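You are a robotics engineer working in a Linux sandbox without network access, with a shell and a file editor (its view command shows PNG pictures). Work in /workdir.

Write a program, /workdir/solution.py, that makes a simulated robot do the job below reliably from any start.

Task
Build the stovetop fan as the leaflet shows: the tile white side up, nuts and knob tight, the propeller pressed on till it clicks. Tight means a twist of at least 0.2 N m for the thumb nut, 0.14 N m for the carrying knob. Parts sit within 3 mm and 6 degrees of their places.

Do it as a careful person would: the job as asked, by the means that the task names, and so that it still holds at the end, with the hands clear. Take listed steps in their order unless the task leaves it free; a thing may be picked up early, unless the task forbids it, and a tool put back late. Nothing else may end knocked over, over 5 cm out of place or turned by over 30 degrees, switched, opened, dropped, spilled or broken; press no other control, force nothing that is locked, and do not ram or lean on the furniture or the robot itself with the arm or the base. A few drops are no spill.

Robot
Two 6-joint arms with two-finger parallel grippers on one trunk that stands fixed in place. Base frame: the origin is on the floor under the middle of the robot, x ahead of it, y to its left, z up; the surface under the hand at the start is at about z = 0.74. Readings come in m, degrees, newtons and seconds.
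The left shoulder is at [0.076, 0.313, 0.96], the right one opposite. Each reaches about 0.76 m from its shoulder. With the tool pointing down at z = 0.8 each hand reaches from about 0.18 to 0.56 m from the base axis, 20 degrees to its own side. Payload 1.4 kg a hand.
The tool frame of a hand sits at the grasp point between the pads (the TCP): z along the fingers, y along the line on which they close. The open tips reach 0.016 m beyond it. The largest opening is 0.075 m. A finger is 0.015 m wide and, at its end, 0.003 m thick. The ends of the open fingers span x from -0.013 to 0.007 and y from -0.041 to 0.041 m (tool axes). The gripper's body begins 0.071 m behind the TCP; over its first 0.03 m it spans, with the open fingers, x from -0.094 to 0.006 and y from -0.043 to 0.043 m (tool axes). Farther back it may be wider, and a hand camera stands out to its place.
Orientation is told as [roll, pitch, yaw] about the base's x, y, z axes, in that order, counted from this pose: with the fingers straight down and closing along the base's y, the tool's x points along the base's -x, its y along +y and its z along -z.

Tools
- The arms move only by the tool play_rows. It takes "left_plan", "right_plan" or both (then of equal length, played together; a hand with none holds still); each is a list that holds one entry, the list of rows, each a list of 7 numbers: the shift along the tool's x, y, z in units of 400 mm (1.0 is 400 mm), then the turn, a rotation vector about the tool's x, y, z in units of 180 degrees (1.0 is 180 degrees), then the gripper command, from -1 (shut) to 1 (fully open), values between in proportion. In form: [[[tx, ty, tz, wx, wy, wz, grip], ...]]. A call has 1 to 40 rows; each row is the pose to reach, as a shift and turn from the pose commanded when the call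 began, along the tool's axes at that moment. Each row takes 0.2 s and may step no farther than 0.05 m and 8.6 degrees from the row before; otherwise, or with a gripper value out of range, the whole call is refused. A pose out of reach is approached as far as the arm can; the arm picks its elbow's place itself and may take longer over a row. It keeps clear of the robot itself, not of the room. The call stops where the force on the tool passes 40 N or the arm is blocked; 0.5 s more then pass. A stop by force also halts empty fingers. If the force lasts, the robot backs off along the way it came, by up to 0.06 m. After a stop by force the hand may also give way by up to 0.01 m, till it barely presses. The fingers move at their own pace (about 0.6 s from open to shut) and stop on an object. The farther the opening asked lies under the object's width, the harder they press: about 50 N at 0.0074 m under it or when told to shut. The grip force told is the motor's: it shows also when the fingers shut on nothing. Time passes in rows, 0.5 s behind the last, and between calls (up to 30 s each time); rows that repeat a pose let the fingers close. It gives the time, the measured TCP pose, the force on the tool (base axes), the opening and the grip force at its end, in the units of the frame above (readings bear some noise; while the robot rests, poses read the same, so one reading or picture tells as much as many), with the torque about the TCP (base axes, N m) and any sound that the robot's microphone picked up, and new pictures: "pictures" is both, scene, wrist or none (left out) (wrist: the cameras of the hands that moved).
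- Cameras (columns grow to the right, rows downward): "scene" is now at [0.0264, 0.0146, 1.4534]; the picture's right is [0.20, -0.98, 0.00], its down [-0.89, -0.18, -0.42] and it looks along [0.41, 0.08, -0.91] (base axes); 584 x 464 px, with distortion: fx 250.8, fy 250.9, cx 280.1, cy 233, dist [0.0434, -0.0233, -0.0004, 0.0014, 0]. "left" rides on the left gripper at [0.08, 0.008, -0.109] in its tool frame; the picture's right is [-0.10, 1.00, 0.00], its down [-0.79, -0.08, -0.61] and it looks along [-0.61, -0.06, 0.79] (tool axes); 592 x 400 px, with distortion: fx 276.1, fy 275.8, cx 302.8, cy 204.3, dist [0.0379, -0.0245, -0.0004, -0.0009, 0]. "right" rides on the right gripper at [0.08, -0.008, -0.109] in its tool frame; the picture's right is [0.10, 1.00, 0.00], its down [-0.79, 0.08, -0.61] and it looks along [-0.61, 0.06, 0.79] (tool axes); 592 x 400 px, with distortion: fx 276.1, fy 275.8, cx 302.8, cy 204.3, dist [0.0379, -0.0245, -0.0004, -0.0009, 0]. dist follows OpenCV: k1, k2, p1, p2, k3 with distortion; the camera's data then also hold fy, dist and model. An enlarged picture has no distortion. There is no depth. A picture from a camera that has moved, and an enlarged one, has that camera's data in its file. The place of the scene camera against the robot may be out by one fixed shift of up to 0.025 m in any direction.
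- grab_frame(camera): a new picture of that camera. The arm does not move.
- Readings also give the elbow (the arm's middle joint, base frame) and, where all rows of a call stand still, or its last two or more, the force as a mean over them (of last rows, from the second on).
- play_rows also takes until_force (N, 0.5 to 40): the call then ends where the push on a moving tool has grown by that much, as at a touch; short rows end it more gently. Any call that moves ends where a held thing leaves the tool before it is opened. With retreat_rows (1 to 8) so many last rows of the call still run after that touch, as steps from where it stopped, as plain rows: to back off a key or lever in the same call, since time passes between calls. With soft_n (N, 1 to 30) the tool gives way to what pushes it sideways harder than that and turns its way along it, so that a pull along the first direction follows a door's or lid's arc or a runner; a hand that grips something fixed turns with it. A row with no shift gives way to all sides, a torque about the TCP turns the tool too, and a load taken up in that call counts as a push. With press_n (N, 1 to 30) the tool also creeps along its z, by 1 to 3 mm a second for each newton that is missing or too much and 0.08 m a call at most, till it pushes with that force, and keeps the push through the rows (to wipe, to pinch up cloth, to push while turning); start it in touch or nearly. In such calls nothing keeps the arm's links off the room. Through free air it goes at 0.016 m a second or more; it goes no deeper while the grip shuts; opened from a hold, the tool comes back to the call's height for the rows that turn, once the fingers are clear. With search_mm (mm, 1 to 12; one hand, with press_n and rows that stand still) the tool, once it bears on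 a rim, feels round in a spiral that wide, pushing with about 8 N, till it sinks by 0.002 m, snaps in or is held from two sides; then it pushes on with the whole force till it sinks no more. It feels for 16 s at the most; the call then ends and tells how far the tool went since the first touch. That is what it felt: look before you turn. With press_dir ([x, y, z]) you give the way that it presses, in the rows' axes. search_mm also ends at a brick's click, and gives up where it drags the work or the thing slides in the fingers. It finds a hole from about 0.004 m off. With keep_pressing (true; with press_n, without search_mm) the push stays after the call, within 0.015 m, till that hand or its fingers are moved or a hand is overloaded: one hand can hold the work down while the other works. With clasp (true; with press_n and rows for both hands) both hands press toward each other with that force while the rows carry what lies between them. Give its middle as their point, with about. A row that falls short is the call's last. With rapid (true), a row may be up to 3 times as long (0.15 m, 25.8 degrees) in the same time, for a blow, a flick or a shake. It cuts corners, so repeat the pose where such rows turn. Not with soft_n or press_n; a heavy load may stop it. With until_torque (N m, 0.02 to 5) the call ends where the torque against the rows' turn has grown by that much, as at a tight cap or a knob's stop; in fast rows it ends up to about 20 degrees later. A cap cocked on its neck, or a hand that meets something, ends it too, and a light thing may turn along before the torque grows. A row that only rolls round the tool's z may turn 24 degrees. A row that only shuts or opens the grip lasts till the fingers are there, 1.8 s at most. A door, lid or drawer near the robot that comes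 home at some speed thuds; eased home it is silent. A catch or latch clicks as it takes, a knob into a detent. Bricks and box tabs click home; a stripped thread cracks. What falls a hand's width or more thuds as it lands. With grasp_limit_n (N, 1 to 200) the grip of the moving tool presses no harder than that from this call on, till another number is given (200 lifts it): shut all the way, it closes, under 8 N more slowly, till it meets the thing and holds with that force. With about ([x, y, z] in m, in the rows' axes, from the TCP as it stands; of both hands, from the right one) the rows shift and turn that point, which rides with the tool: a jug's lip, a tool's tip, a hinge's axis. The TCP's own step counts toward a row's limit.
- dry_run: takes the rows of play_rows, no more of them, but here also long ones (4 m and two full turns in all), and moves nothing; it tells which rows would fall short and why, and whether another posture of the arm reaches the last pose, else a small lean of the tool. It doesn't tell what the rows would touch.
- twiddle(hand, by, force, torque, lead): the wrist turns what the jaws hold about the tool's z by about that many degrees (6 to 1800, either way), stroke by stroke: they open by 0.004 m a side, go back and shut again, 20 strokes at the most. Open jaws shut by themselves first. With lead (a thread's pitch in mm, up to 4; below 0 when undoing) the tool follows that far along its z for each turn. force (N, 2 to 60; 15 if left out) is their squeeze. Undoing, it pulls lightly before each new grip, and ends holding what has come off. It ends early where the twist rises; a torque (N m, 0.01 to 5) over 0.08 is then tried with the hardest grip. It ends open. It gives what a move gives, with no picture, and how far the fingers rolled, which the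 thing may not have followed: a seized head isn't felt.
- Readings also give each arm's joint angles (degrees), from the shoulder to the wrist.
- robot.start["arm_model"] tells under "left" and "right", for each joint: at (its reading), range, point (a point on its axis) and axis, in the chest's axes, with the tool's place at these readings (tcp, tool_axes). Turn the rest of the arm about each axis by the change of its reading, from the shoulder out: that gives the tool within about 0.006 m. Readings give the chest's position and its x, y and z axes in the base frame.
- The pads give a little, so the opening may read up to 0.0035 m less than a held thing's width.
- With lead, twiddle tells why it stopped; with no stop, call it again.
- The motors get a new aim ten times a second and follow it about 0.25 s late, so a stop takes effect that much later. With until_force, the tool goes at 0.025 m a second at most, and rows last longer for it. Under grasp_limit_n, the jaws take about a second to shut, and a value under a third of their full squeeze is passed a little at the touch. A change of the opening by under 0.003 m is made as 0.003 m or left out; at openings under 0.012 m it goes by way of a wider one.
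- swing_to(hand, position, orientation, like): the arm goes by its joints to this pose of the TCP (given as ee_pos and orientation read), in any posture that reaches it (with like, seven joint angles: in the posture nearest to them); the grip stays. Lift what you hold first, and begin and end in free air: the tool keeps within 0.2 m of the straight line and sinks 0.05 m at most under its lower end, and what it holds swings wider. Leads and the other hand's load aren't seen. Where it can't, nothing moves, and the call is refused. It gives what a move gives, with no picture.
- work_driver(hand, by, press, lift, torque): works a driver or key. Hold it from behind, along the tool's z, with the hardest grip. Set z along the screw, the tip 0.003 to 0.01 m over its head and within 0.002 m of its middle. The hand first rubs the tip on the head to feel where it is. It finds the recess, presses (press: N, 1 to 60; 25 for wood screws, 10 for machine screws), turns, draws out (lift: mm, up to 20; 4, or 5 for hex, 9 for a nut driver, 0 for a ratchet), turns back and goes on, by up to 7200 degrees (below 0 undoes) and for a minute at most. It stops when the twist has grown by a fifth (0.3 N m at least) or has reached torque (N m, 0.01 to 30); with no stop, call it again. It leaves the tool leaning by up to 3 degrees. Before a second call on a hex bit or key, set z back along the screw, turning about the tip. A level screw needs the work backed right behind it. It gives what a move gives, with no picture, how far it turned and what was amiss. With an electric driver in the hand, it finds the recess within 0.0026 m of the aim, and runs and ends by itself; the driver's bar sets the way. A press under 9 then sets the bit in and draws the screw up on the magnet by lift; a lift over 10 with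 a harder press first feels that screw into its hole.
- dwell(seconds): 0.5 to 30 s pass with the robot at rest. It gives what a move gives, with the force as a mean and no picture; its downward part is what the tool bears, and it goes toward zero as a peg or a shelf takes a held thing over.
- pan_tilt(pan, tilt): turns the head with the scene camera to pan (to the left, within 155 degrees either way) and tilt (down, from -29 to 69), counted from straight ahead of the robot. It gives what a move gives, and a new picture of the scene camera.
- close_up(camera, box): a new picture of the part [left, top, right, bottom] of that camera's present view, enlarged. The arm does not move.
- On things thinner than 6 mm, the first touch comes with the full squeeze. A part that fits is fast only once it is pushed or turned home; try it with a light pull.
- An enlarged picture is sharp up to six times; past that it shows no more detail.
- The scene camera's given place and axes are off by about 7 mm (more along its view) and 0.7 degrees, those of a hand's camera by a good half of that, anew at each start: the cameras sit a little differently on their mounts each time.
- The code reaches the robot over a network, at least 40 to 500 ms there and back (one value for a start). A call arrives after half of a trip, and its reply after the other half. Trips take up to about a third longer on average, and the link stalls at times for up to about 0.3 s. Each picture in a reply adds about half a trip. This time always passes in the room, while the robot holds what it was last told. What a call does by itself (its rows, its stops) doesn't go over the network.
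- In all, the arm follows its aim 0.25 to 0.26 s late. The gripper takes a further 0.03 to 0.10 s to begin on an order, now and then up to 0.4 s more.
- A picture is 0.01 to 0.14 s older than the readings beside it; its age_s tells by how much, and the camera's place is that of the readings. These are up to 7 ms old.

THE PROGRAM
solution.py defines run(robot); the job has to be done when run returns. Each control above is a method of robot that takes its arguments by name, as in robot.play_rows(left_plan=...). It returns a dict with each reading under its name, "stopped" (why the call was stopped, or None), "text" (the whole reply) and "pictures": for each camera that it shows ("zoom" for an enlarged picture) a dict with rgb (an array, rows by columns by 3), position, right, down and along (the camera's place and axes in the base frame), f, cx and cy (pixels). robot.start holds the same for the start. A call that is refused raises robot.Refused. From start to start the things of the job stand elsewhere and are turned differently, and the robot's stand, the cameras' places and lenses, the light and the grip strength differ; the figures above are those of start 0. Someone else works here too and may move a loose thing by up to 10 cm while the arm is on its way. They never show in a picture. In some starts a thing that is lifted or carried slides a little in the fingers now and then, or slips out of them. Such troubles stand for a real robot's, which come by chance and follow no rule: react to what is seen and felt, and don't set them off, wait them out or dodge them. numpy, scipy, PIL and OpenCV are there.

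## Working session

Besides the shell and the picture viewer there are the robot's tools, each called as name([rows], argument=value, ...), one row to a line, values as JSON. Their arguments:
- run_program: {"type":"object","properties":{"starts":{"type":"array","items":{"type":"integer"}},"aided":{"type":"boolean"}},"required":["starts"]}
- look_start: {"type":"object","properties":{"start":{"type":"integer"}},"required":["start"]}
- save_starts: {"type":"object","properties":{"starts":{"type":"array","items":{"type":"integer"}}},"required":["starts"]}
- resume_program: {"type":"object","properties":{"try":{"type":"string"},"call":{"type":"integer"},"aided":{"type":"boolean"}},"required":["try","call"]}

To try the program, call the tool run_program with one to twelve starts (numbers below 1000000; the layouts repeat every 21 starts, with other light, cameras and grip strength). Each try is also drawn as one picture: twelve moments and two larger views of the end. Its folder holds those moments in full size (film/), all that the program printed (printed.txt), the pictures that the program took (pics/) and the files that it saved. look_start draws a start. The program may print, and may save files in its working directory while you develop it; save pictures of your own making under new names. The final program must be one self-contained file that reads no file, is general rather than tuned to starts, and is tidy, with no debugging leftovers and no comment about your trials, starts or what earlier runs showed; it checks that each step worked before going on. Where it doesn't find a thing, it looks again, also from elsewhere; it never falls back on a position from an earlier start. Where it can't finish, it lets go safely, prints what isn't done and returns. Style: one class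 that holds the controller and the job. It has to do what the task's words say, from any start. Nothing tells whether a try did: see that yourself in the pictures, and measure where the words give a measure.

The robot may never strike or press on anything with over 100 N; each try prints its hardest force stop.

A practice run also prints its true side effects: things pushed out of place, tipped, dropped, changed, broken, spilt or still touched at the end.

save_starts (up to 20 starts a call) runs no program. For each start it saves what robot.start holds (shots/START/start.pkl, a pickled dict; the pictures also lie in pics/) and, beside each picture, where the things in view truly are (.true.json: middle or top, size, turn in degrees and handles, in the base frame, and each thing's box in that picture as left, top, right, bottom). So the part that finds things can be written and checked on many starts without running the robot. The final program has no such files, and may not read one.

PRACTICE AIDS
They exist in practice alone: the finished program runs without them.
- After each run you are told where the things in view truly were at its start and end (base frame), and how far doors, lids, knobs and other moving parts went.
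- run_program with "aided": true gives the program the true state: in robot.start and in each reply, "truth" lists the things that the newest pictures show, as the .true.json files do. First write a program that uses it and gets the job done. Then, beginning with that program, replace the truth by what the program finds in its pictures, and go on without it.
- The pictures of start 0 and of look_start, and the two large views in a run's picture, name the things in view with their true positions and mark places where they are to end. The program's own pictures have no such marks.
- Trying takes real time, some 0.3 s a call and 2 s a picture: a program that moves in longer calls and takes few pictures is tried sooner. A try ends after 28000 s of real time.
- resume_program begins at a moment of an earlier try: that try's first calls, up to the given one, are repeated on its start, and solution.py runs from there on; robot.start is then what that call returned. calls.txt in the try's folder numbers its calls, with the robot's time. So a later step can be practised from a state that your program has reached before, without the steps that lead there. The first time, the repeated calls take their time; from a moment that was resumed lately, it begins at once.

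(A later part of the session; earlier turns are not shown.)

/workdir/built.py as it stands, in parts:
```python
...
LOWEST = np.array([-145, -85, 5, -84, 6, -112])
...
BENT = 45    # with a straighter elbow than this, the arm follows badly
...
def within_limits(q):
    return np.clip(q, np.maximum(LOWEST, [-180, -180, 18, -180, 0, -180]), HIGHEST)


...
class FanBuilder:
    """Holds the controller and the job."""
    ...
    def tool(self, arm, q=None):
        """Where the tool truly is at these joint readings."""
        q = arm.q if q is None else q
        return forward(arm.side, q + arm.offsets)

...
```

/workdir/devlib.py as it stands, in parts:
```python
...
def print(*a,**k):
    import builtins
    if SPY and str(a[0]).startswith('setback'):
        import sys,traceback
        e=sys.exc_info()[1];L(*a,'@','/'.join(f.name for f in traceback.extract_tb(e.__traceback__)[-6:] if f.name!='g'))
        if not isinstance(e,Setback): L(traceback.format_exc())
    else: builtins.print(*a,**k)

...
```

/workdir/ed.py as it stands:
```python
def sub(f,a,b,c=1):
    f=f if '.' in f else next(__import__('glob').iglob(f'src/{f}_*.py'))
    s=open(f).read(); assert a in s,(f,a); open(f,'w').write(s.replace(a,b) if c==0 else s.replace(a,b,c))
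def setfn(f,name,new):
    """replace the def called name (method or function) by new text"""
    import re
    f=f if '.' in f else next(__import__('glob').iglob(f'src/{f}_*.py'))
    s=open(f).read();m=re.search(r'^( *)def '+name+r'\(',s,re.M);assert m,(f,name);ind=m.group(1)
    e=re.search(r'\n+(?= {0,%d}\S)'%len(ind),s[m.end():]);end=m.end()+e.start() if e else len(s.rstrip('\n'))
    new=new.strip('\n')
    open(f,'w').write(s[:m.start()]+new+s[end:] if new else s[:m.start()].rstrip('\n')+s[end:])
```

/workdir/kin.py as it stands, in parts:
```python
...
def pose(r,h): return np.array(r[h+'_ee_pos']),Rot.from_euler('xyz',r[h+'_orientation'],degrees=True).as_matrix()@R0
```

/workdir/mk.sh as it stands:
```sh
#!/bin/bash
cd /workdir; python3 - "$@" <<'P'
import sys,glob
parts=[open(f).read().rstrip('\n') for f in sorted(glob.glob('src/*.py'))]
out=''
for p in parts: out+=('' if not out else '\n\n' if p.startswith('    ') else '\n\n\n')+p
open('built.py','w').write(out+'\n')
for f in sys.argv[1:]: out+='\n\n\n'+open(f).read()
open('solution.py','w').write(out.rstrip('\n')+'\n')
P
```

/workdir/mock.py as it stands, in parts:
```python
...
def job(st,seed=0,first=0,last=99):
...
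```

```bash
cd /workdir; cat src/e_arms.py src/k_motion.py
```

```text
# ---------------------------------------------------------------- the arms

SIDES = {"left": 1, "right": -1}
LOWEST = np.array([-145, -85, 5, -84, 6, -112])
HIGHEST = np.array([170, 115, 170, 84, 174, 112])
SCATTER = np.array([.09, .3, .13, .13, .09, .1])    # how far from the intended angle each joint stops
LEVEL_SCATTER = np.array([.17, .3, .15, .5, .3, .25])    # and how far with the tool level
STIFFNESS = np.radians([80, 80, 80, 10, 10, 10])    # N m for each degree that a joint is short of its command
BENT = 45    # with a straighter elbow than this, the arm follows badly
DOWN = turn(Y, 180)
OPEN = 75.0


def shoulder(side):
    return np.array([60, 300 * SIDES[side], 960.0])


def links(side, q):
    """The poses of upper arm, forearm, wrist, hand and tool at these joint angles."""
    sign = SIDES[side]
    upper = shift(*shoulder(side)) @ turn(Z, -sign * q[0]) @ shift(20) @ turn(Y, q[1])
    fore = upper @ shift(z=264) @ turn(Y, q[2] - 90)
    wrist = fore @ shift(245, 0, 60) @ turn(Y, q[3])
    hand = wrist @ shift(74) @ turn(Z, sign * (q[4] - 90))
    return upper, fore, wrist, hand, hand @ turn(X, -sign * q[5]) @ turn(Y, 90) @ shift(44, 0, 166.3)


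def forward(side, q):
    return links(side, q)[-1]


def inverse(side, tool):
    """The joint angles for a pose of the tool; a pose too far away gives a straight elbow."""
    sign = SIDES[side]
    hand = apply(tool, [-44, 0, -166.3]) - shoulder(side)
    axes = turn(Z, -heading(hand)) @ tool
    pitch = heading([axes[0, 2], -axes[2, 2]])
    swing = np.degrees(np.arcsin(np.clip(axes[1, 2], -1, 1)))
    roll = heading((turn(Z, -swing) @ turn(Y, -pitch) @ axes)[1:3, 1])
    out = np.hypot(*hand[:2]) - 20 - 74 * np.cos(np.radians(pitch))
    up = hand[2] + 74 * np.sin(np.radians(pitch))
    upper, fore = 264, np.hypot(245, 60)
    bend = np.arccos(np.clip((out ** 2 + up ** 2 - upper ** 2 - fore ** 2) / (2 * upper * fore), -1, 1))
    lean = heading([up, out]) - heading([upper + fore * np.cos(bend), fore * np.sin(bend)])
    elbow = np.degrees(bend) + heading([245, 60])
    return np.array([-sign * heading(hand), lean, elbow, pitch - lean - elbow + 90, 90 + sign * swing, -sign * roll])


def joint_margin(q):
    """How many degrees the joints are from their limits; for the elbow, 2 mm of reach count as a degree."""
    reach = 258 * (np.cos(np.radians(5.1)) - np.cos(np.radians(q[2] - 13.8) / 2))
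    return min(np.min(q - LOWEST), np.min(HIGHEST - q), q[2] - 24, reach)


def play(q):
    """How far each joint trails its command, by friction; the wrist's grows with the weight on it."""
    return np.array([.43, 1.45, .9, .72 + .65 * abs(np.sin(np.radians(q[1:4].sum()))), .78, .82])


def within_limits(q):
    return np.clip(q, np.maximum(LOWEST, [-180, -180, 18, -180, 0, -180]), HIGHEST)


def pointing(azimuth, tilt, lean=0.0):
    """A tool that points down, tilted toward the azimuth, with its camera on the other side."""
    return turn(Z, azimuth) @ turn(Y, -tilt) @ turn(X, lean) @ DOWN


def read_pose(reply, side):
    pose = shift(*np.asarray(reply[side + "_ee_pos"]) * 1000)
    pose[:3, :3] = Rotation.from_euler("xyz", reply[side + "_orientation"], degrees=True).as_matrix()
    return pose @ DOWN


def jacobian(side, q, point):
    """How a point of the tool shifts and turns along the tool's axes for a degree of each joint."""
    back = inv(forward(side, q) @ shift(*point))
    return np.array([to_twist(back @ forward(side, q + step / 10) @ shift(*point)) * 10 for step in np.eye(6)]).T
SEEN = .45    # the share of a part's edges that must be found
SITE = standing(345, 20, -45)    # the fan is built here, facing the right arm
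ABEAM = standing(375, 40, -8)    # and turned between the arms for the propeller
SPOTS = np.array([(x, y) for x in range(260, 541, 40) for y in range(-480, 481, 40)
                  if 270 < np.hypot(x - 60, abs(y) - 300) < 545], float)    # where parts may be put down
IN_REACH = np.hypot(MAP_POINTS[..., 0] - 60, np.abs(MAP_POINTS[..., 1]) - 300) < 800
DOUBTS = np.r_[np.tile([1.5, 1.5, 1.5, 2.5, 2.5, 4], 2), 15, 15, 15, .5, .5, .5]
FAN_ROOM = moved(union(solid(rectangle(-85, 85, -97, 60), 0, 115), solid(square(45), 0, 210)), SITE)["solids"]
PROPELLER_ROOM = solid(circle(81), -1, 16)    # all that its blades may sweep
THREAD, PITCH = 6.0, 1.0    # how far over its seat a nut or the knob meets the thread, and how far a turn takes it
SWEEP_STEP = 5
RESISTING = .21    # N m: above the twist that the wrist reads on a free thread
PRESS = 12.0    # N: what keeps the fan from turning on the table
TILTS = (0, 10, 20, 30, 35, 40, 45, 50, 55, 60, 70)


def descent(sweep):
    """How far one stroke along these poses takes a part down its thread."""
    return SWEEP_STEP * (len(sweep) - 1) / 360 * PITCH


class Setback(Exception):
    """A move or a look did not work out."""


class FanBuilder:
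    """Holds the controller and the job."""

    def __init__(self, robot):
        self.robot = robot
        self.random, self.setbacks = np.random.default_rng(0), 0
        self.arms = {side: SimpleNamespace(side=side, offsets=np.zeros(6), opening=OPEN, load=None, looks=1, adrift=False,
                                           sag=np.zeros(6), bare_sag=np.zeros(6), moves=np.full(6, 2), strain=np.zeros(6))
                     for side in SIDES}
        self.front, self.rear = self.arms["right"], self.arms["left"]
        self.note(robot.start)
        self.cameras = {name: make_picture(raw) for name, raw in robot.start["pictures"].items()}
        for side, arm in self.arms.items():
            arm.aim = arm.q
            arm.mount = arm.told_mount = inv(arm.read) @ self.cameras[side]["pose"]
        self.head_error, self.head_doubt = np.eye(4), 20
        self.head = SimpleNamespace(side="scene")
        self.views, self.places, self.seats, self.screwed, self.viewers = [], [], {}, [], []
        self.fallen, self.handled = set(), None    # the names of parts that may have fallen over, and of the last one taken
        self.parts = [SimpleNamespace(name=name, kind=kind, shape=kind.shape, pose=None, hand=None, fitted=False,
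                                      height=THREAD, twist=0)
                      for name, kind in KINDS.items() for _ in range(2 if name in ("spacer", "nut") else 1)]
        self.foot, _, self.block, *_ = self.parts
        self.clutter, self.ground = [np.array([[0, 0, 1, -TABLE - 120]])], None

    # ------------------------------------------------------------ moving

    def call(self, tool, **arguments):
        reply = getattr(self.robot, tool)(**arguments)
        self.note(reply)
        return reply

    def note(self, reply):
        for side, arm in self.arms.items():
            if side + "_ee_pos" in reply:
                arm.read = read_pose(reply, side)
                arm.q, arm.angles = inverse(side, arm.read), reply[side + "_joint angles"]
                arm.width = reply[side + "_width"] * 1000
                arm.force, arm.torque = np.array(reply[side + "_ft_force"]), np.array(reply[side + "_wrist_torque"])

    def tool(self, arm, q=None):
        """Where the tool truly is at these joint readings."""
        q = arm.q if q is None else q
        return forward(arm.side, q + arm.offsets)

    def joints(self, arm, pose):
        """The joint readings at which the tool is truly at this pose."""
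        return inverse(arm.side, pose) - arm.offsets

    def rows(self, arm, aims, openings):
        back = inv(forward(arm.side, arm.aim))
        return [[*map(float, to_twist(back @ forward(arm.side, aim)) / np.repeat([400, 180], 3)), opening / OPEN * 2 - 1]
                for aim, opening in zip(aims, openings)]

    def send(self, arm, aims, openings=None):
        """Commands these joint angles, one set a row. Gives the reason if the arm fell short of them;
        its command is then adrift, that is, only roughly known."""
        openings = [arm.opening] * len(aims) if openings is None else openings
        for k in range(0, len(aims), 40):
            reply = self.call("play_rows", **{arm.side + "_plan": [self.rows(arm, aims[k:k + 40], openings[k:k + 40])]})
            arm.aim, arm.opening = aims[k:k + 40][-1], openings[k:k + 40][-1]
            if any("out of reach" in name for name in reply):
                arm.aim, arm.adrift = arm.q, True
                self.anchor(arm)
                return "out of reach"
            if reply["stopped"]:
                arm.aim, arm.adrift = arm.q, True
                return reply["stopped"]
        return None

    def insist(self, arm, aims, openings=None):
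        reason = self.send(arm, aims, openings)
        if reason:
            raise Setback(f"the {arm.side} arm was stopped: {reason}")

    def give(self, arm, q, point):
        """By how many degrees the joints give way to a newton along each of the base's axes at a point of the tool."""
        shifts = self.tool(arm, q)[:3, :3] @ jacobian(arm.side, q + arm.offsets, point)[:3]
        return np.degrees(shifts.T) / 1000 / STIFFNESS[:, None]

    def allowance(self, arm, q):
        """How far beyond q the joints must aim, for their sag, their load and the push that they are to give."""
        part = arm.load
        if part is None or not part.kind.weight:
            return arm.strain - arm.sag
        return arm.strain - arm.sag + self.give(arm, q, apply(part.in_hand, part.kind.middle)) @ Z * part.kind.weight

    def lead(self, arm, path, pace, last=None, aim=None):
        """The aims that take the joints along a path in spite of their friction and sag."""
        def steps(a, b, share):
            twist = to_twist(inv(forward(arm.side, a)) @ forward(arm.side, b))
            size = max(np.linalg.norm(twist[:3]) / 40, np.linalg.norm(twist[3:]) / 7, np.abs(b - a).max() / 6)
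            return int(size / share) + 1

        last, aims = (arm.q, [arm.aim]) if last is None else (last, [aim])
        for q in path:
            ahead = play(q) * np.sign(q - last) * (np.abs(q - last) > .02) + self.allowance(arm, q)
            for aim in within_limits(np.linspace(last, q, steps(last, q, pace) + 1)[1:] + ahead):
                aims += list(np.linspace(aims[-1], aim, steps(aims[-1], aim, 1) + 1)[1:])
            last = q
        return aims[1:]

    def follow(self, arm, path, pace=.7, free=True):
        """Moves along a path of joint angles. What a move in free air ends off tells the sag."""
        start, before, aims = arm.q, [arm.q, *path][-2], self.lead(arm, path, pace)
        self.insist(arm, aims + [aims[-1]] * 2 + [within_limits(path[-1] + self.allowance(arm, path[-1]))])
        if free and not arm.adrift and joint_margin(path[-1]) > 2 and path[-1][2] > 55:
            telling = (np.abs(path[-1] - before) > .2) | (np.abs(path[-1] - start) < .02)
            arm.moves = np.minimum(arm.moves, 1 if np.abs(path[-1] - start).max() > 25 else 2) + telling
            arm.sag = np.clip(arm.sag + (arm.q - path[-1]) * telling / np.maximum(arm.moves, 1), -3.5, 3.5)

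    def line(self, arm, start, goal):
        twist = to_twist(inv(start) @ goal)
        count = int(max(np.linalg.norm(twist[:3]) / 15, np.linalg.norm(twist[3:]) / 8)) + 1
        return [self.joints(arm, blend(start, goal, (k + 1) / count)) for k in range(count)]

    def slide(self, arm, goal, pace=.4, free=True):
        """Moves the tool along a straight line."""
        self.follow(arm, self.line(arm, self.tool(arm), goal), pace, free)

    def nudge(self, arm, goal, point, weights, free=True, scatter=SCATTER):
        """A small correction with those joints that do more good than their scatter does harm. The
        weights tell how much shifts and turns at that point of the tool matter, in the base's axes."""
        now = self.tool(arm) @ shift(*point)
        axes = weights @ np.kron(np.eye(2), now[:3, :3])
        error = axes @ to_twist(inv(now) @ goal @ shift(*point))
        effect = axes @ jacobian(arm.side, arm.q + arm.offsets, point)
        choices = []
        for used in list(map(np.array, itertools.product((False, True), repeat=6)))[1:]:
            step = np.linalg.lstsq(effect * used, error, rcond=None)[0] * used
            choices.append((np.sum((error - effect @ step) ** 2) + np.sum((effect * used * scatter) ** 2), step))
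        self.follow(arm, [arm.q + min(choices, key=lambda choice: choice[0])[1]], .4, free)

    def bear(self, arm, force, point):
        """From its next move on, the arm aims beyond its path so as to push with that force at a point of its tool."""
        arm.strain = self.give(arm, arm.q, point) @ force

    def grip(self, arm, opening):
        self.send(arm, [arm.aim], [opening])

    def ease(self, arm):
        """Takes the strain off the arm."""
        arm.strain = np.zeros(6)
        self.send(arm, self.lead(arm, [arm.q], 1))

    def let_go(self, arm, opening):
        self.ease(arm)
        self.grip(arm, opening)

    def obstacles(self, without=(), margin=0, more=()):
        """The table and, grown by the margin, what stands on it."""
        solids = [*TRUNK["solids"], *self.clutter, *more]
        for part in self.parts:
            if part.pose is not None and part.hand is None and not any(part is other for other in without):
                solids += [planes @ inv(part.pose) for planes in part.shape["solids"]]
        return pack([TABLE_TOP] + [planes - [0, 0, 0, margin] for planes in solids])

    def other(self, arm):
        return self.rear if arm is self.front else self.front

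    def balls(self, arm):
        balls = gripper_balls(max(arm.width, arm.opening))
        return balls if arm.load is None else np.r_[balls, part_balls(arm.load.shape, arm.load.in_hand)]

    def room(self, arm):
        """A function that tells how much room the arm would have at given joint angles."""
        other, balls, obstacles = self.other(arm), self.balls(arm), self.obstacles()
        others = arm_balls(other.side, other.q + other.offsets, self.balls(other))

        def room_at(q):
            placed = arm_balls(arm.side, q + arm.offsets, balls)
            return min(clearance(placed, obstacles), gap(placed, others) - 45)

        return room_at

    def route(self, arm, start, goal):
        """Joint angles by way of which the arm gets from start to goal without touching anything."""
        room = self.room(arm)
        ends = [(end, room(end) - 2) for end in (start, goal)]

        def is_free(path, spare):
            for a, b in zip(path, path[1:]):
                for q in np.linspace(a, b, int(np.abs(b - a).max() / 2.5) + 2):
                    if room(q) < min(spare, *(least + spare / 50 * np.abs(q - end).max() for end, least in ends)):
                        return False
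            return True

        for attempt in range(400):
            vias = []
            for end in (start, goal):
                up, back = self.random.random(2) * min(250, 6 * attempt) * (.3 if attempt % 3 == 2 else 1)
                tool = forward(arm.side, end)
                inward = unit((shoulder(arm.side) - tool[:3, 3]) * [1, 1, 0])
                aside = self.random.normal(0, np.clip(attempt - 30, 0, 50), 3)
                vias.append(within_limits(inverse(arm.side, shift(*Z * up + inward * back / 2 + aside) @ tool)))
            if attempt > 60 and attempt % 2:
                vias.insert(1, within_limits(np.mean(vias, 0) + self.random.normal(0, 20, 6)))
            vias = [np.maximum(via, np.r_[LOWEST[:2], BENT, LOWEST[3:]]) for via in vias] if attempt else []
            if is_free([start, *vias, goal], np.interp(attempt, (80, 300), (22, 3))):
                return [*vias, goal]
        raise Setback(f"the {arm.side} arm finds no free way")

    def travel(self, arm, goal):
        """Moves to a pose in free air, round all that is in the way."""
        q = self.joints(arm, goal)
        self.follow(arm, self.route(arm, arm.q, q), .5 if arm.load else .8)
        if arm.adrift:
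            self.anchor(arm)
            self.follow(arm, [q], .5)

    def anchor(self, arm):
        """In free air: commands the arm's aim as a whole pose, so that its command is known again."""
        pose = forward(arm.side, arm.aim)
        orientation = Rotation.from_matrix((pose @ DOWN)[:3, :3]).as_euler("xyz", degrees=True)
        try:
            reply = self.call("swing_to", hand=arm.side, position=(pose[:3, 3] / 1000).tolist(),
                              orientation=orientation.tolist(), like=list(arm.angles))
            arm.adrift = bool(reply["stopped"])
        except self.robot.Refused:
            pass

    def park(self, arm):
        sign = SIDES[arm.side]
        goal = shift(170, 490 * sign, 950) @ pointing(60 * sign, 10)
        if np.abs(self.joints(arm, goal) - arm.q).max() > 8:
            self.travel(arm, goal)
```

View /workdir/tmp/chart.png

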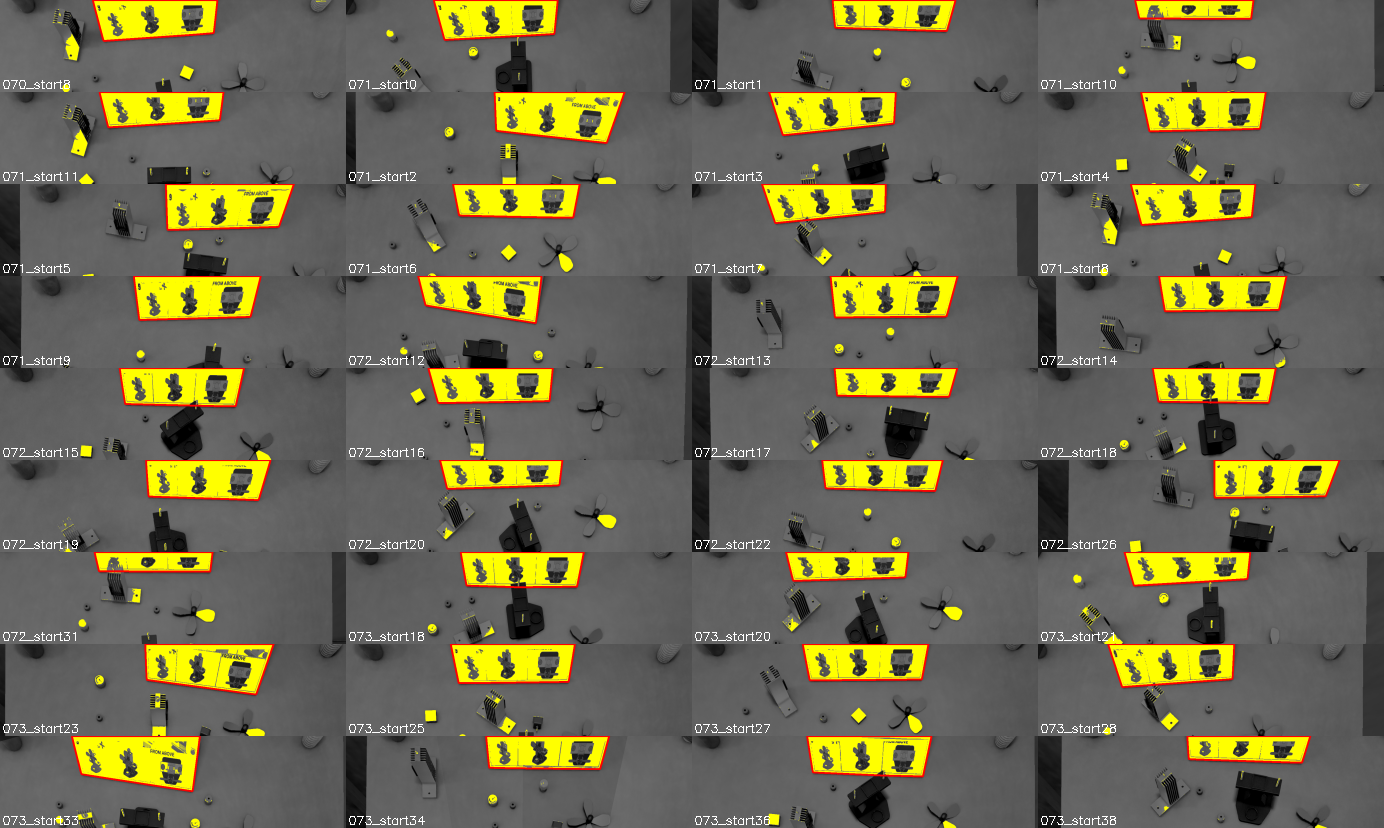

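```bash
cd /workdir; grep -n "paper" src/l_looking.py; nproc; (./mk.sh; time OMP_NUM_THREADS=1 python3 mock.py 2>&1 | tail -40)
```

```text
75:        paper = ground * ((chart[..., 0] > .12) & (chart[..., 2] > .2))
76:        paper[:20] = cv2.morphologyEx(paper[:20], cv2.MORPH_CLOSE, np.ones((1, 91)))    # joins the leaflet's panels
77:        sheet = largest_patch(paper)
2
1 r cpu21 gap(87, 'block6') clip(0, 'tile3', 'withdraw') foo:l0/0 >(345,20) blo:l90/30 >(540,200) kno:r45/50 >(500,-80)
0 r cpu31 gap(82, 'foot1') clip(0, 'tile3', 'withdraw') mot:l90/0 >(420,120) nut:l200/20 >(420,-120) foo:r180/40 >(345,20) the:l45/45 >(540,80) kno:DRAG > kno:l105/50 >(540,440) mot:l90/0 >(420,160)
2 r cpu26 gap(85, 'foot1') clip(0, 'tile3', 'withdraw') blo:l0/45 >(540,80) kno:l60/0 >(300,160) foo:r180/0 >(345,20) the:DRAG > the:l330/40 >(340,240) spa:l195/30 >(540,280)
3 r cpu32 gap(88, 'foot1') clip(0, 'tile3', 'withdraw') mot:r90/10 >(500,-80) til:l90/20 >(420,120) nut:r40/0 >(380,-160) blo:l90/10 >(500,240) foo:l180/55 >(340,0) foo:r0/0 >(345,20) the:l210/0 >(340,240) spa:l225/40 >(540,360) kno:l135/30 >(540,160)
4 r cpu21 gap(86, 'foot1') clip(0, 'tile3', 'withdraw') foo:r180/10 >(345,20) til:l270/30 >(540,320) blo:l270/40 >(540,80)
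5 r cpu24 gap(79, 'foot1') clip(0, 'tile3', 'withdraw') spa:l180/10 >(500,40) spa:l0/0 >(420,120) nut:l20/20 >(420,-120) foo:r180/35 >(345,20) the:r45/50 >(540,-80) blo:l90/60 >(540,160) nut:r10/50 >(540,-160)
6 r cpu29 gap(85, 'foot1') clip(0, 'tile3', 'withdraw') nut:l240/20 >(340,-160) foo:r180/0 >(345,20) the:l240/0 >(380,240) til:l90/40 >(540,80) spa:l165/35 >(540,440) blo:l0/50 >(540,320) nut:l230/30 >(540,80) pro:r165/35 >(540,-160)
7 r cpu26 gap(80, 'foot1') clip(0, 'tile3', 'withdraw') mot:r90/10 >(500,-40) nut:r40/0 >(420,-120) foo:l180/0 >(420,80) foo:r180/30 >(345,20) the:l165/0 >(420,160) blo:l90/45 >(540,200) nut:l160/50 >(540,80)
8 r cpu26 gap(85, 'foot1') clip(0, 'tile3', 'withdraw') nut:r120/0 >(340,-160) foo:r180/20 >(345,20) the:l315/0 >(380,240) til:r180/40 >(500,-40) blo:l0/60 >(540,280)
9 r cpu29 gap(80, 'foot1') clip(0, 'tile3', 'withdraw') til:l270/0 >(460,80) spa:r30/0 >(380,-160) foo:r180/20 >(345,20) the:l0/0 >(340,200) kno:l180/35 >(540,160)
10 r cpu25 gap(87, 'block6') clip(0, 'tile3', 'withdraw') mot:r90/10 >(460,-80) foo:l0/10 >(345,20) the:l105/0 >(500,120) spa:l135/50 >(540,80) spa:l0/40 >(540,320) blo:l90/60 >(540,160) kno:l120/20 >(540,320) pro:r30/40 >(540,-120)
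11 r cpu29 gap(87, 'block6') clip(0, 'tile3', 'withdraw') spa:l315/0 >(300,160) nut:r140/0 >(420,-120) foo:l0/40 >(345,20) the:l195/0 >(380,240) spa:l90/35 >(540,160) blo:l0/55 >(540,320)
12 r cpu33 gap(80, 'foot1') clip(0, 'tile3', 'withdraw') mot:l90/20 >(500,-40) spa:l270/0 >(420,120) foo:l180/20 >(340,200) foo:r180/30 >(345,20) til:l180/30 >(420,320) spa:l75/30 >(540,480) kno:l120/20 >(540,440) mot:r90/10 >(500,-40)
13 r cpu30 gap(88, 'foot1') clip(0, 'tile3', 'withdraw') foo:r0/0 >(345,20) the:l225/40 >(460,80) spa:l345/40 >(540,80) blo:l180/50 >(500,320) kno:r225/50 >(460,-80)
14 r cpu28 gap(87, 'block6') clip(0, 'tile3', 'withdraw') nut:l190/20 >(420,-120) foo:r0/40 >(500,40) foo:r0/20 >(345,20) blo:l270/35 >(540,320) pro:r90/30 >(540,-240)
15 r cpu37 gap(87, 'block6') clip(0, 'tile3', 'withdraw') nut:r180/0 >(460,-80) foo:l0/55 >(345,20) the:l255/0 >(340,240) spa:l165/50 >(540,80)
16 r cpu34 gap(99, 'block6') clip(0, 'tile3', 'withdraw') mot:r90/10 >(380,-120) foo:l0/0 >(345,20) the:l240/0 >(380,240) til:DRAG > til:l90/50 >(540,440) spa:l150/40 >(540,280) blo:l180/35 >(500,160) pro:r90/50 >(540,-320)
17 r cpu30 gap(84, 'foot1') clip(0, 'tile3', 'withdraw') til:l270/20 >(340,-160) the:l285/0 >(460,80) kno:l255/20 >(500,-40) foo:r180/60 >(380,0) foo:r180/0 >(345,20) spa:l15/50 >(540,80) blo:l180/40 >(500,160)
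18 r cpu31 gap(87, 'block6') clip(0, 'tile3', 'withdraw') mot:r90/20 >(500,-40) nut:r200/0 >(420,-120) foo:l0/50 >(345,20) the:l225/20 >(460,120) blo:l90/30 >(540,120) spa:l90/50 >(540,240) spa:l90/50 >(540,280)
20 r cpu28 gap(77, 'foot1') clip(0, 'tile3', 'withdraw') til:l180/0 >(300,160) the:l300/20 >(380,-160) kno:l60/0 >(420,120) foo:r180/35 >(345,20) blo:l270/45 >(540,240) nut:r270/50 >(540,-80) pro:r120/40 >(540,-280)
19 r cpu36 gap(87, 'block6') clip(0, 'tile3', 'withdraw') til:l90/20 >(460,-80) the:l135/0 >(380,160) nut:l100/0 >(460,200) foo:l0/35 >(345,20) blo:l90/30 >(540,360) !!nut8: the right arm finds no free way @pick/pick/travel
real	5m4.630s
user	10m1.528s
sys	0m0.359s
```

```bash
cd /workdir; cat mock.py | head -120; V=1 OMP_NUM_THREADS=1 python3 mock.py 19 2>&1 | tail -12 | cut -c1-250
```

```text
"""kinematic mock of the whole job: perfect vision, no friction; reports setbacks, hops, clipping, clearances"""
import json,glob,sys,time,traceback
exec(open('built.py').read())
np.set_printoptions(precision=1,suppress=True,linewidth=200)
def truth_pose(t):
    n=t['name'].split()[-1]; c=np.array(t['centre'])*1000
    return standing(c[0],c[1],t['yaw'])@shift(*{'foot':(0,18.5,0),'block':(0,3.5,0),'motor':(0,21.5,0)}.get(n,(0,0,0)))
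def things(s): return json.load(open(glob.glob(f'shots/{s}/pics/*scene*.true.json')[0]))['things']
def play(q): return np.zeros(6)
def fit_pose(shape,pose,*a,**k): return pose,.9
def search_pose(shape,guesses,*a,**k): return guesses[len(guesses)//2],.9
def pocket_evidence(shape,pose,*a): return 5*(np.allclose(pose,B.block.pose))
import pickle
class Rob:
    class Refused(Exception): pass
class Mock(FanBuilder):
    def __init__(s,start,seed=0):
        global B;B=s
        r=Rob();r.start=pickle.load(open(f'shots/{start}/start.pkl','rb'));super().__init__(r)
        s.hist=[];s.rowsn=0;s.R=np.random.default_rng(start*100+seed);s.minroom=(99,);s.mingap=(999,);s.clip=(0,);s.name=''
        T=things(start);s.true={}
        for name in KINDS:
            for p,t in zip([p for p in s.parts if p.name==name],[t for t in T if t['name'].split()[-1]==name]): p.true=truth_pose(t)
        s.leaf=next((t for t in T if 'leaflet' in t['name']),None)
    def call(s,*a,**k): return {'stopped':None,'heard':'snap'}
    def get_ready(s):
        for side,a in s.arms.items():
            a.offsets=s.R.normal(0,1,6)*[.6,.4,.6,1.8,1.3,3.5];a.q=a.aim=s.joints(a,shift(200,300*SIDES[side],950)@pointing(0,10))
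        c=s.cameras['scene'];c['pose']=shift(26,0,1460)@turn(Y,55+90)@turn(Z,-90)
        s.clutter=[]
        if s.leaf is not None:
            t=s.leaf;P=standing(t['centre'][0]*1000,t['centre'][1]*1000,t['yaw']);h=np.array(t['size'][:2])*500
            s.clutter=moved(solid(rectangle(-h[0],h[0],-h[1],h[1]),0,300),P)['solids']
        s.survey();s.calibrate()
    def survey(s,*a):
        for a in s.arms.values(): s.park(a)
        for p in s.parts:
            if p.pose is None: p.pose=shift(*s.R.normal(0,[6,4,0]))@p.true;p.rough=True
    def adjust(s): pass
    def draw_nearer(s,p,*a): s.hist+=[p.name[:3]+':DRAG','>'];super().draw_nearer(p,*a)
    def zoom(s,name,*a): return s.camera(name)
    def sight(s,p,name,*a,**k):
        if getattr(p,'rough',0) and name!='scene': p.pose=p.true if p.kind.period else shift(*(p.true-p.pose)[:3,3])@p.pose;p.rough=False
        return True
    def send(s,arm,aims,openings=None):
        s.rowsn+=len(aims)+3
        arm.aim=aims[-1];arm.q=aims[-1]-s.allowance(arm,aims[-1]-s.allowance(arm,aims[-1]-s.allowance(arm,aims[-1])))
        if openings:
            arm.opening=openings[-1];arm.width=openings[-1] or getattr(s,'want',20)
        o=s.other(arm);ob=arm_balls(o.side,o.q+o.offsets,BODY)
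        for q in aims[::3]: s.mingap=min(s.mingap,(round(gap(arm_balls(arm.side,q+arm.offsets,BODY),ob)),s.name))
    def follow(s,arm,path,*a,**k):
        e=max(np.linalg.norm((forward(arm.side,within_limits(q))-forward(arm.side,q))[:3,3]) for q in path)
        s.clip=max(s.clip,(round(e),s.name,sys._getframe(2).f_code.co_name));super().follow(arm,path,*a,**k);arm.sag=np.zeros(6)
    def slide(s,arm,goal,*a,**k):
        super().slide(arm,goal,*a,**k);e=np.linalg.norm((s.tool(arm)-goal)[:3,3]);s.clip=max(s.clip,(round(e),s.name,sys._getframe(1).f_code.co_name))
    def pick(s,part,way):
        s.want=part.kind.width;s.hist.append(f'{part.name[:3]}:{way.side[0]}{way.azimuth:.0f}/{way.tilt}');super().pick(part,way)
    def screw_down(s,part,seat,t):
        s.want=part.kind.width
        if VERB: s.hist+=[f'SW{[len(s.sweep(a,part,seat@shift(z=2.5))) for a in s.arms.values()]}']
        return super().screw_down(part,seat,t)
    def shove(s,*a): s.want=49.8;super().shove(*a)
    def brace(s,*a): s.want=49.8;super().brace(*a)
    def put(s,part,pose): s.hist.append(f'>({pose[0,3]:.0f},{pose[1,3]:.0f})');super().put(part,pose)
    def twist(s,arm): return .5*(sys._getframe(1).f_code.co_name=="tighten")
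    def squeeze(s,*a): return {'stopped':None,'heard':'snap'}
    def lean_in(s,part,seat,*a):
        r=super().lean_in(part,seat,*a);return r
def job(st,seed=0,first=0,last=99):
    b=Mock(st,seed);t=time.time();out=[]
    for k,(name,step) in enumerate(b.steps().items()):
        if k>last: break
        b.name=name.split()[-1]+str(k)
        try: step()
        except Setback as e:
            b.hist.append(f'!!{b.name}: {e} @'+'/'.join(f.name for f in traceback.extract_tb(e.__traceback__)[-4:-1]));break
    else:
        try: b.clear_away()
        except Setback as e: b.hist.append(f'!!end: {e}')
    print(st,getattr(b,'front',b.head).side[0],f'cpu{time.time()-t:.0f} gap{b.mingap} clip{b.clip}',*[h for i,h in enumerate(b.hist) if VERB or h[0] in '>!' or b.hist[(i+1)%len(b.hist)][0]=='>'],flush=True);return b
import os;VERB=int(os.environ.get('V',0))
if __name__=='__main__':
    from multiprocessing import Pool
    def f(a): job(*a)
    with Pool(2) as p: p.map(f,[(int(s),0) for s in (sys.argv[1:] or range(21))],1)
19 r cpu32 gap(87, 'block6') clip(0, 'tile3', 'withdraw') til:l90/20 >(460,-80) the:l135/0 >(380,160) nut:l100/0 >(460,200) foo:l0/35 >(345,20) the:r180/35 til:r180/0 spa:l180/0 spa:l165/10 blo:l90/30 >(540,360) blo:l0/20 nut:r220/30 SW[0, 14] nut:r1
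```

```bash
cd /workdir; cat > tmp/r19.py <<'E'
import sys;sys.argv=['x']
src=open('mock.py').read().split("if __name__")[0];exec(src)
_r=FanBuilder.route
def route(s,arm,a,b):
    try: return _r(s,arm,a,b)
    except Setback:
        room=s.room(arm);print('start',a,room(a),s.tool(arm,a)[:3,3],'goal',b,room(b),s.tool(arm,b)[:3,3]);print([(p.name,p.pose[:3,3]) for p in s.parts]);raise
FanBuilder.route=route
job(19)
E
OMP_NUM_THREADS=1 python3 tmp/r19.py | cut -c1-600
```

```text
start [ 67.3  22.6  97.7  48.8 108.3  57.9] 33.85145544318641 [222.5  47.8 890. ] goal [ 49.3  64.3  51.8  24.4  80.1 -14.6] 10.161866464914112 [451.9 181.8 810.1]
[('foot', array([344.9,  20.1, 740. ])), ('propeller', array([ 486. , -340.3,  740. ])), ('motor', array([ 540.9, -181.7,  740. ])), ('knob', array([510.6, 140.7, 740. ])), ('nut', array([460., 200., 740.]))]
19 r cpu32 gap(87, 'block6') clip(0, 'tile3', 'withdraw') til:l90/20 >(460,-80) the:l135/0 >(380,160) nut:l100/0 >(460,200) foo:l0/35 >(345,20) blo:l90/30 >(540,360) !!nut8: the right arm finds no free way @pick/travel/route
```

```bash
cd /workdir; python3 - <<'E'
from ed import *
sub('k','''            vias = [np.maximum(via, np.r_[LOWEST[:2], BENT, LOWEST[3:]]) for via in vias] if attempt else []
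''','''            fold = np.array([0, -.5, 1, -.5, 0, 0]) * (attempt < 200)    # draws the hand toward the shoulder
            vias = [within_limits(via + fold * max(0, BENT - via[2])) for via in vias if attempt]
''')
E
./mk.sh; cat > tmp/r19.py <<'E'
import sys;A=[int(a) for a in sys.argv[1:]]
src=open('mock.py').read().split("if __name__")[0].replace("exec(open('built.py').read())","exec(open('built.py').read().replace('                return [*vias, goal]','                ATT.append((attempt,self.name));return [*vias, goal]'))");ATT=[];exec(src)
for a in A:
    ATT.clear();job(a,1);print(sorted(ATT)[-4:])
E
(OMP_NUM_THREADS=1 python3 tmp/r19.py 19 0 2 4 6 8 10 12 14 16 18 > tmp/m1.txt & OMP_NUM_THREADS=1 python3 tmp/r19.py 1 3 5 7 9 11 13 15 17 20 > tmp/m2.txt; wait); cat tmp/m1.txt tmp/m2.txt | sed -E 's/ (the|til|spa|nut|foo|blo|kno|mot|pro):[lrD][^ ]* >[^ ]*//g'
```

```text
19 r cpu25 gap(87, 'block6') clip(0, 'tile3', 'withdraw')
[(30, 'nuts13'), (30, 'thermometer2'), (33, 'nut7'), (48, 'nut7')]
0 r cpu19 gap(83, 'foot1') clip(0, 'tile3', 'withdraw') !!knob10: no hand can reach the knob @bring/fetch/hop
[(24, 'nut9'), (31, 'nut7'), (38, 'thermometer2'), (58, 'thermometer2')]
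2 r cpu25 gap(85, 'foot1') clip(0, 'tile3', 'withdraw')
[(28, 'nuts13'), (31, 'motor11'), (31, 'nut7'), (55, 'nuts13')]
4 r cpu26 gap(86, 'foot1') clip(0, 'tile3', 'withdraw')
[(27, 'nut7'), (28, 'nut7'), (33, 'nuts13'), (163, 'thermometer2')]
6 r cpu27 gap(85, 'foot1') clip(0, 'tile3', 'withdraw')
[(28, 'nut7'), (28, 'thermometer2'), (31, 'nuts13'), (40, 'nut7')]
8 r cpu25 gap(78, 'foot1') clip(0, 'tile3', 'withdraw')
[(28, 'nut7'), (36, 'nuts13'), (58, 'nut7'), (78, 'thermometer2')]
10 r cpu24 gap(80, 'propeller12') clip(0, 'tile3', 'withdraw')
[(28, 'nuts13'), (31, 'nut9'), (34, 'thermometer2'), (40, 'nuts13')]
12 r cpu23 gap(84, 'foot1') clip(0, 'tile3', 'withdraw')
[(27, 'nut7'), (28, 'nuts13'), (36, 'nuts13'), (37, 'thermometer2')]
14 r cpu21 gap(86, 'block6') clip(0, 'tile3', 'withdraw')
[(24, 'nut8'), (25, 'nuts13'), (28, 'nuts13'), (39, 'thermometer2')]
16 r cpu26 gap(99, 'block6') clip(0, 'tile3', 'withdraw')
[(30, 'nut8'), (31, 'nuts13'), (47, 'thermometer2'), (56, 'thermometer2')]
18 r cpu24 gap(87, 'block6') clip(0, 'tile3', 'withdraw')
[(28, 'nut7'), (28, 'nuts13'), (34, 'nuts13'), (46, 'foot1')]
1 r cpu22 gap(87, 'block6') clip(0, 'tile3', 'withdraw')
[(31, 'nut8'), (34, 'thermometer2'), (36, 'thermometer2'), (37, 'nuts13')]
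3 r cpu31 gap(86, 'block6') clip(0, 'tile3', 'withdraw')
[(28, 'nut7'), (28, 'nuts13'), (34, 'nut7'), (59, 'thermometer2')]
5 r cpu23 gap(78, 'foot1') clip(0, 'tile3', 'withdraw')
[(22, 'knob10'), (27, 'thermometer2'), (28, 'nut7'), (36, 'nuts13')]
7 r cpu25 gap(80, 'foot1') clip(0, 'tile3', 'withdraw')
[(24, 'nuts13'), (28, 'motor11'), (31, 'thermometer2'), (36, 'nuts13')]
9 r cpu26 gap(86, 'foot1') clip(0, 'tile3', 'withdraw')
[(22, 'thermometer2'), (28, 'nut7'), (44, 'thermometer2'), (48, 'nuts13')]
11 r cpu27 gap(87, 'block6') clip(0, 'tile3', 'withdraw')
[(30, 'nut8'), (38, 'thermometer2'), (45, 'nuts13'), (126, 'thermometer2')]
13 r cpu22 gap(88, 'foot1') clip(0, 'tile3', 'withdraw')
[(22, 'propeller12'), (24, 'nut8'), (31, 'knob10'), (55, 'nuts13')]
15 r cpu29 gap(86, 'block6') clip(0, 'tile3', 'withdraw')
[(34, 'nut7'), (34, 'nut8'), (49, 'nut7'), (105, 'thermometer2')]
17 r cpu27 gap(80, 'propeller12') clip(0, 'tile3', 'withdraw')
[(28, 'thermometer2'), (30, 'nut7'), (37, 'nuts13'), (48, 'foot1')]
20 r cpu24 gap(78, 'foot1') clip(0, 'tile3', 'withdraw')
[(21, 'nuts13'), (21, 'propeller12'), (22, 'nut8'), (28, 'nut7')]
```

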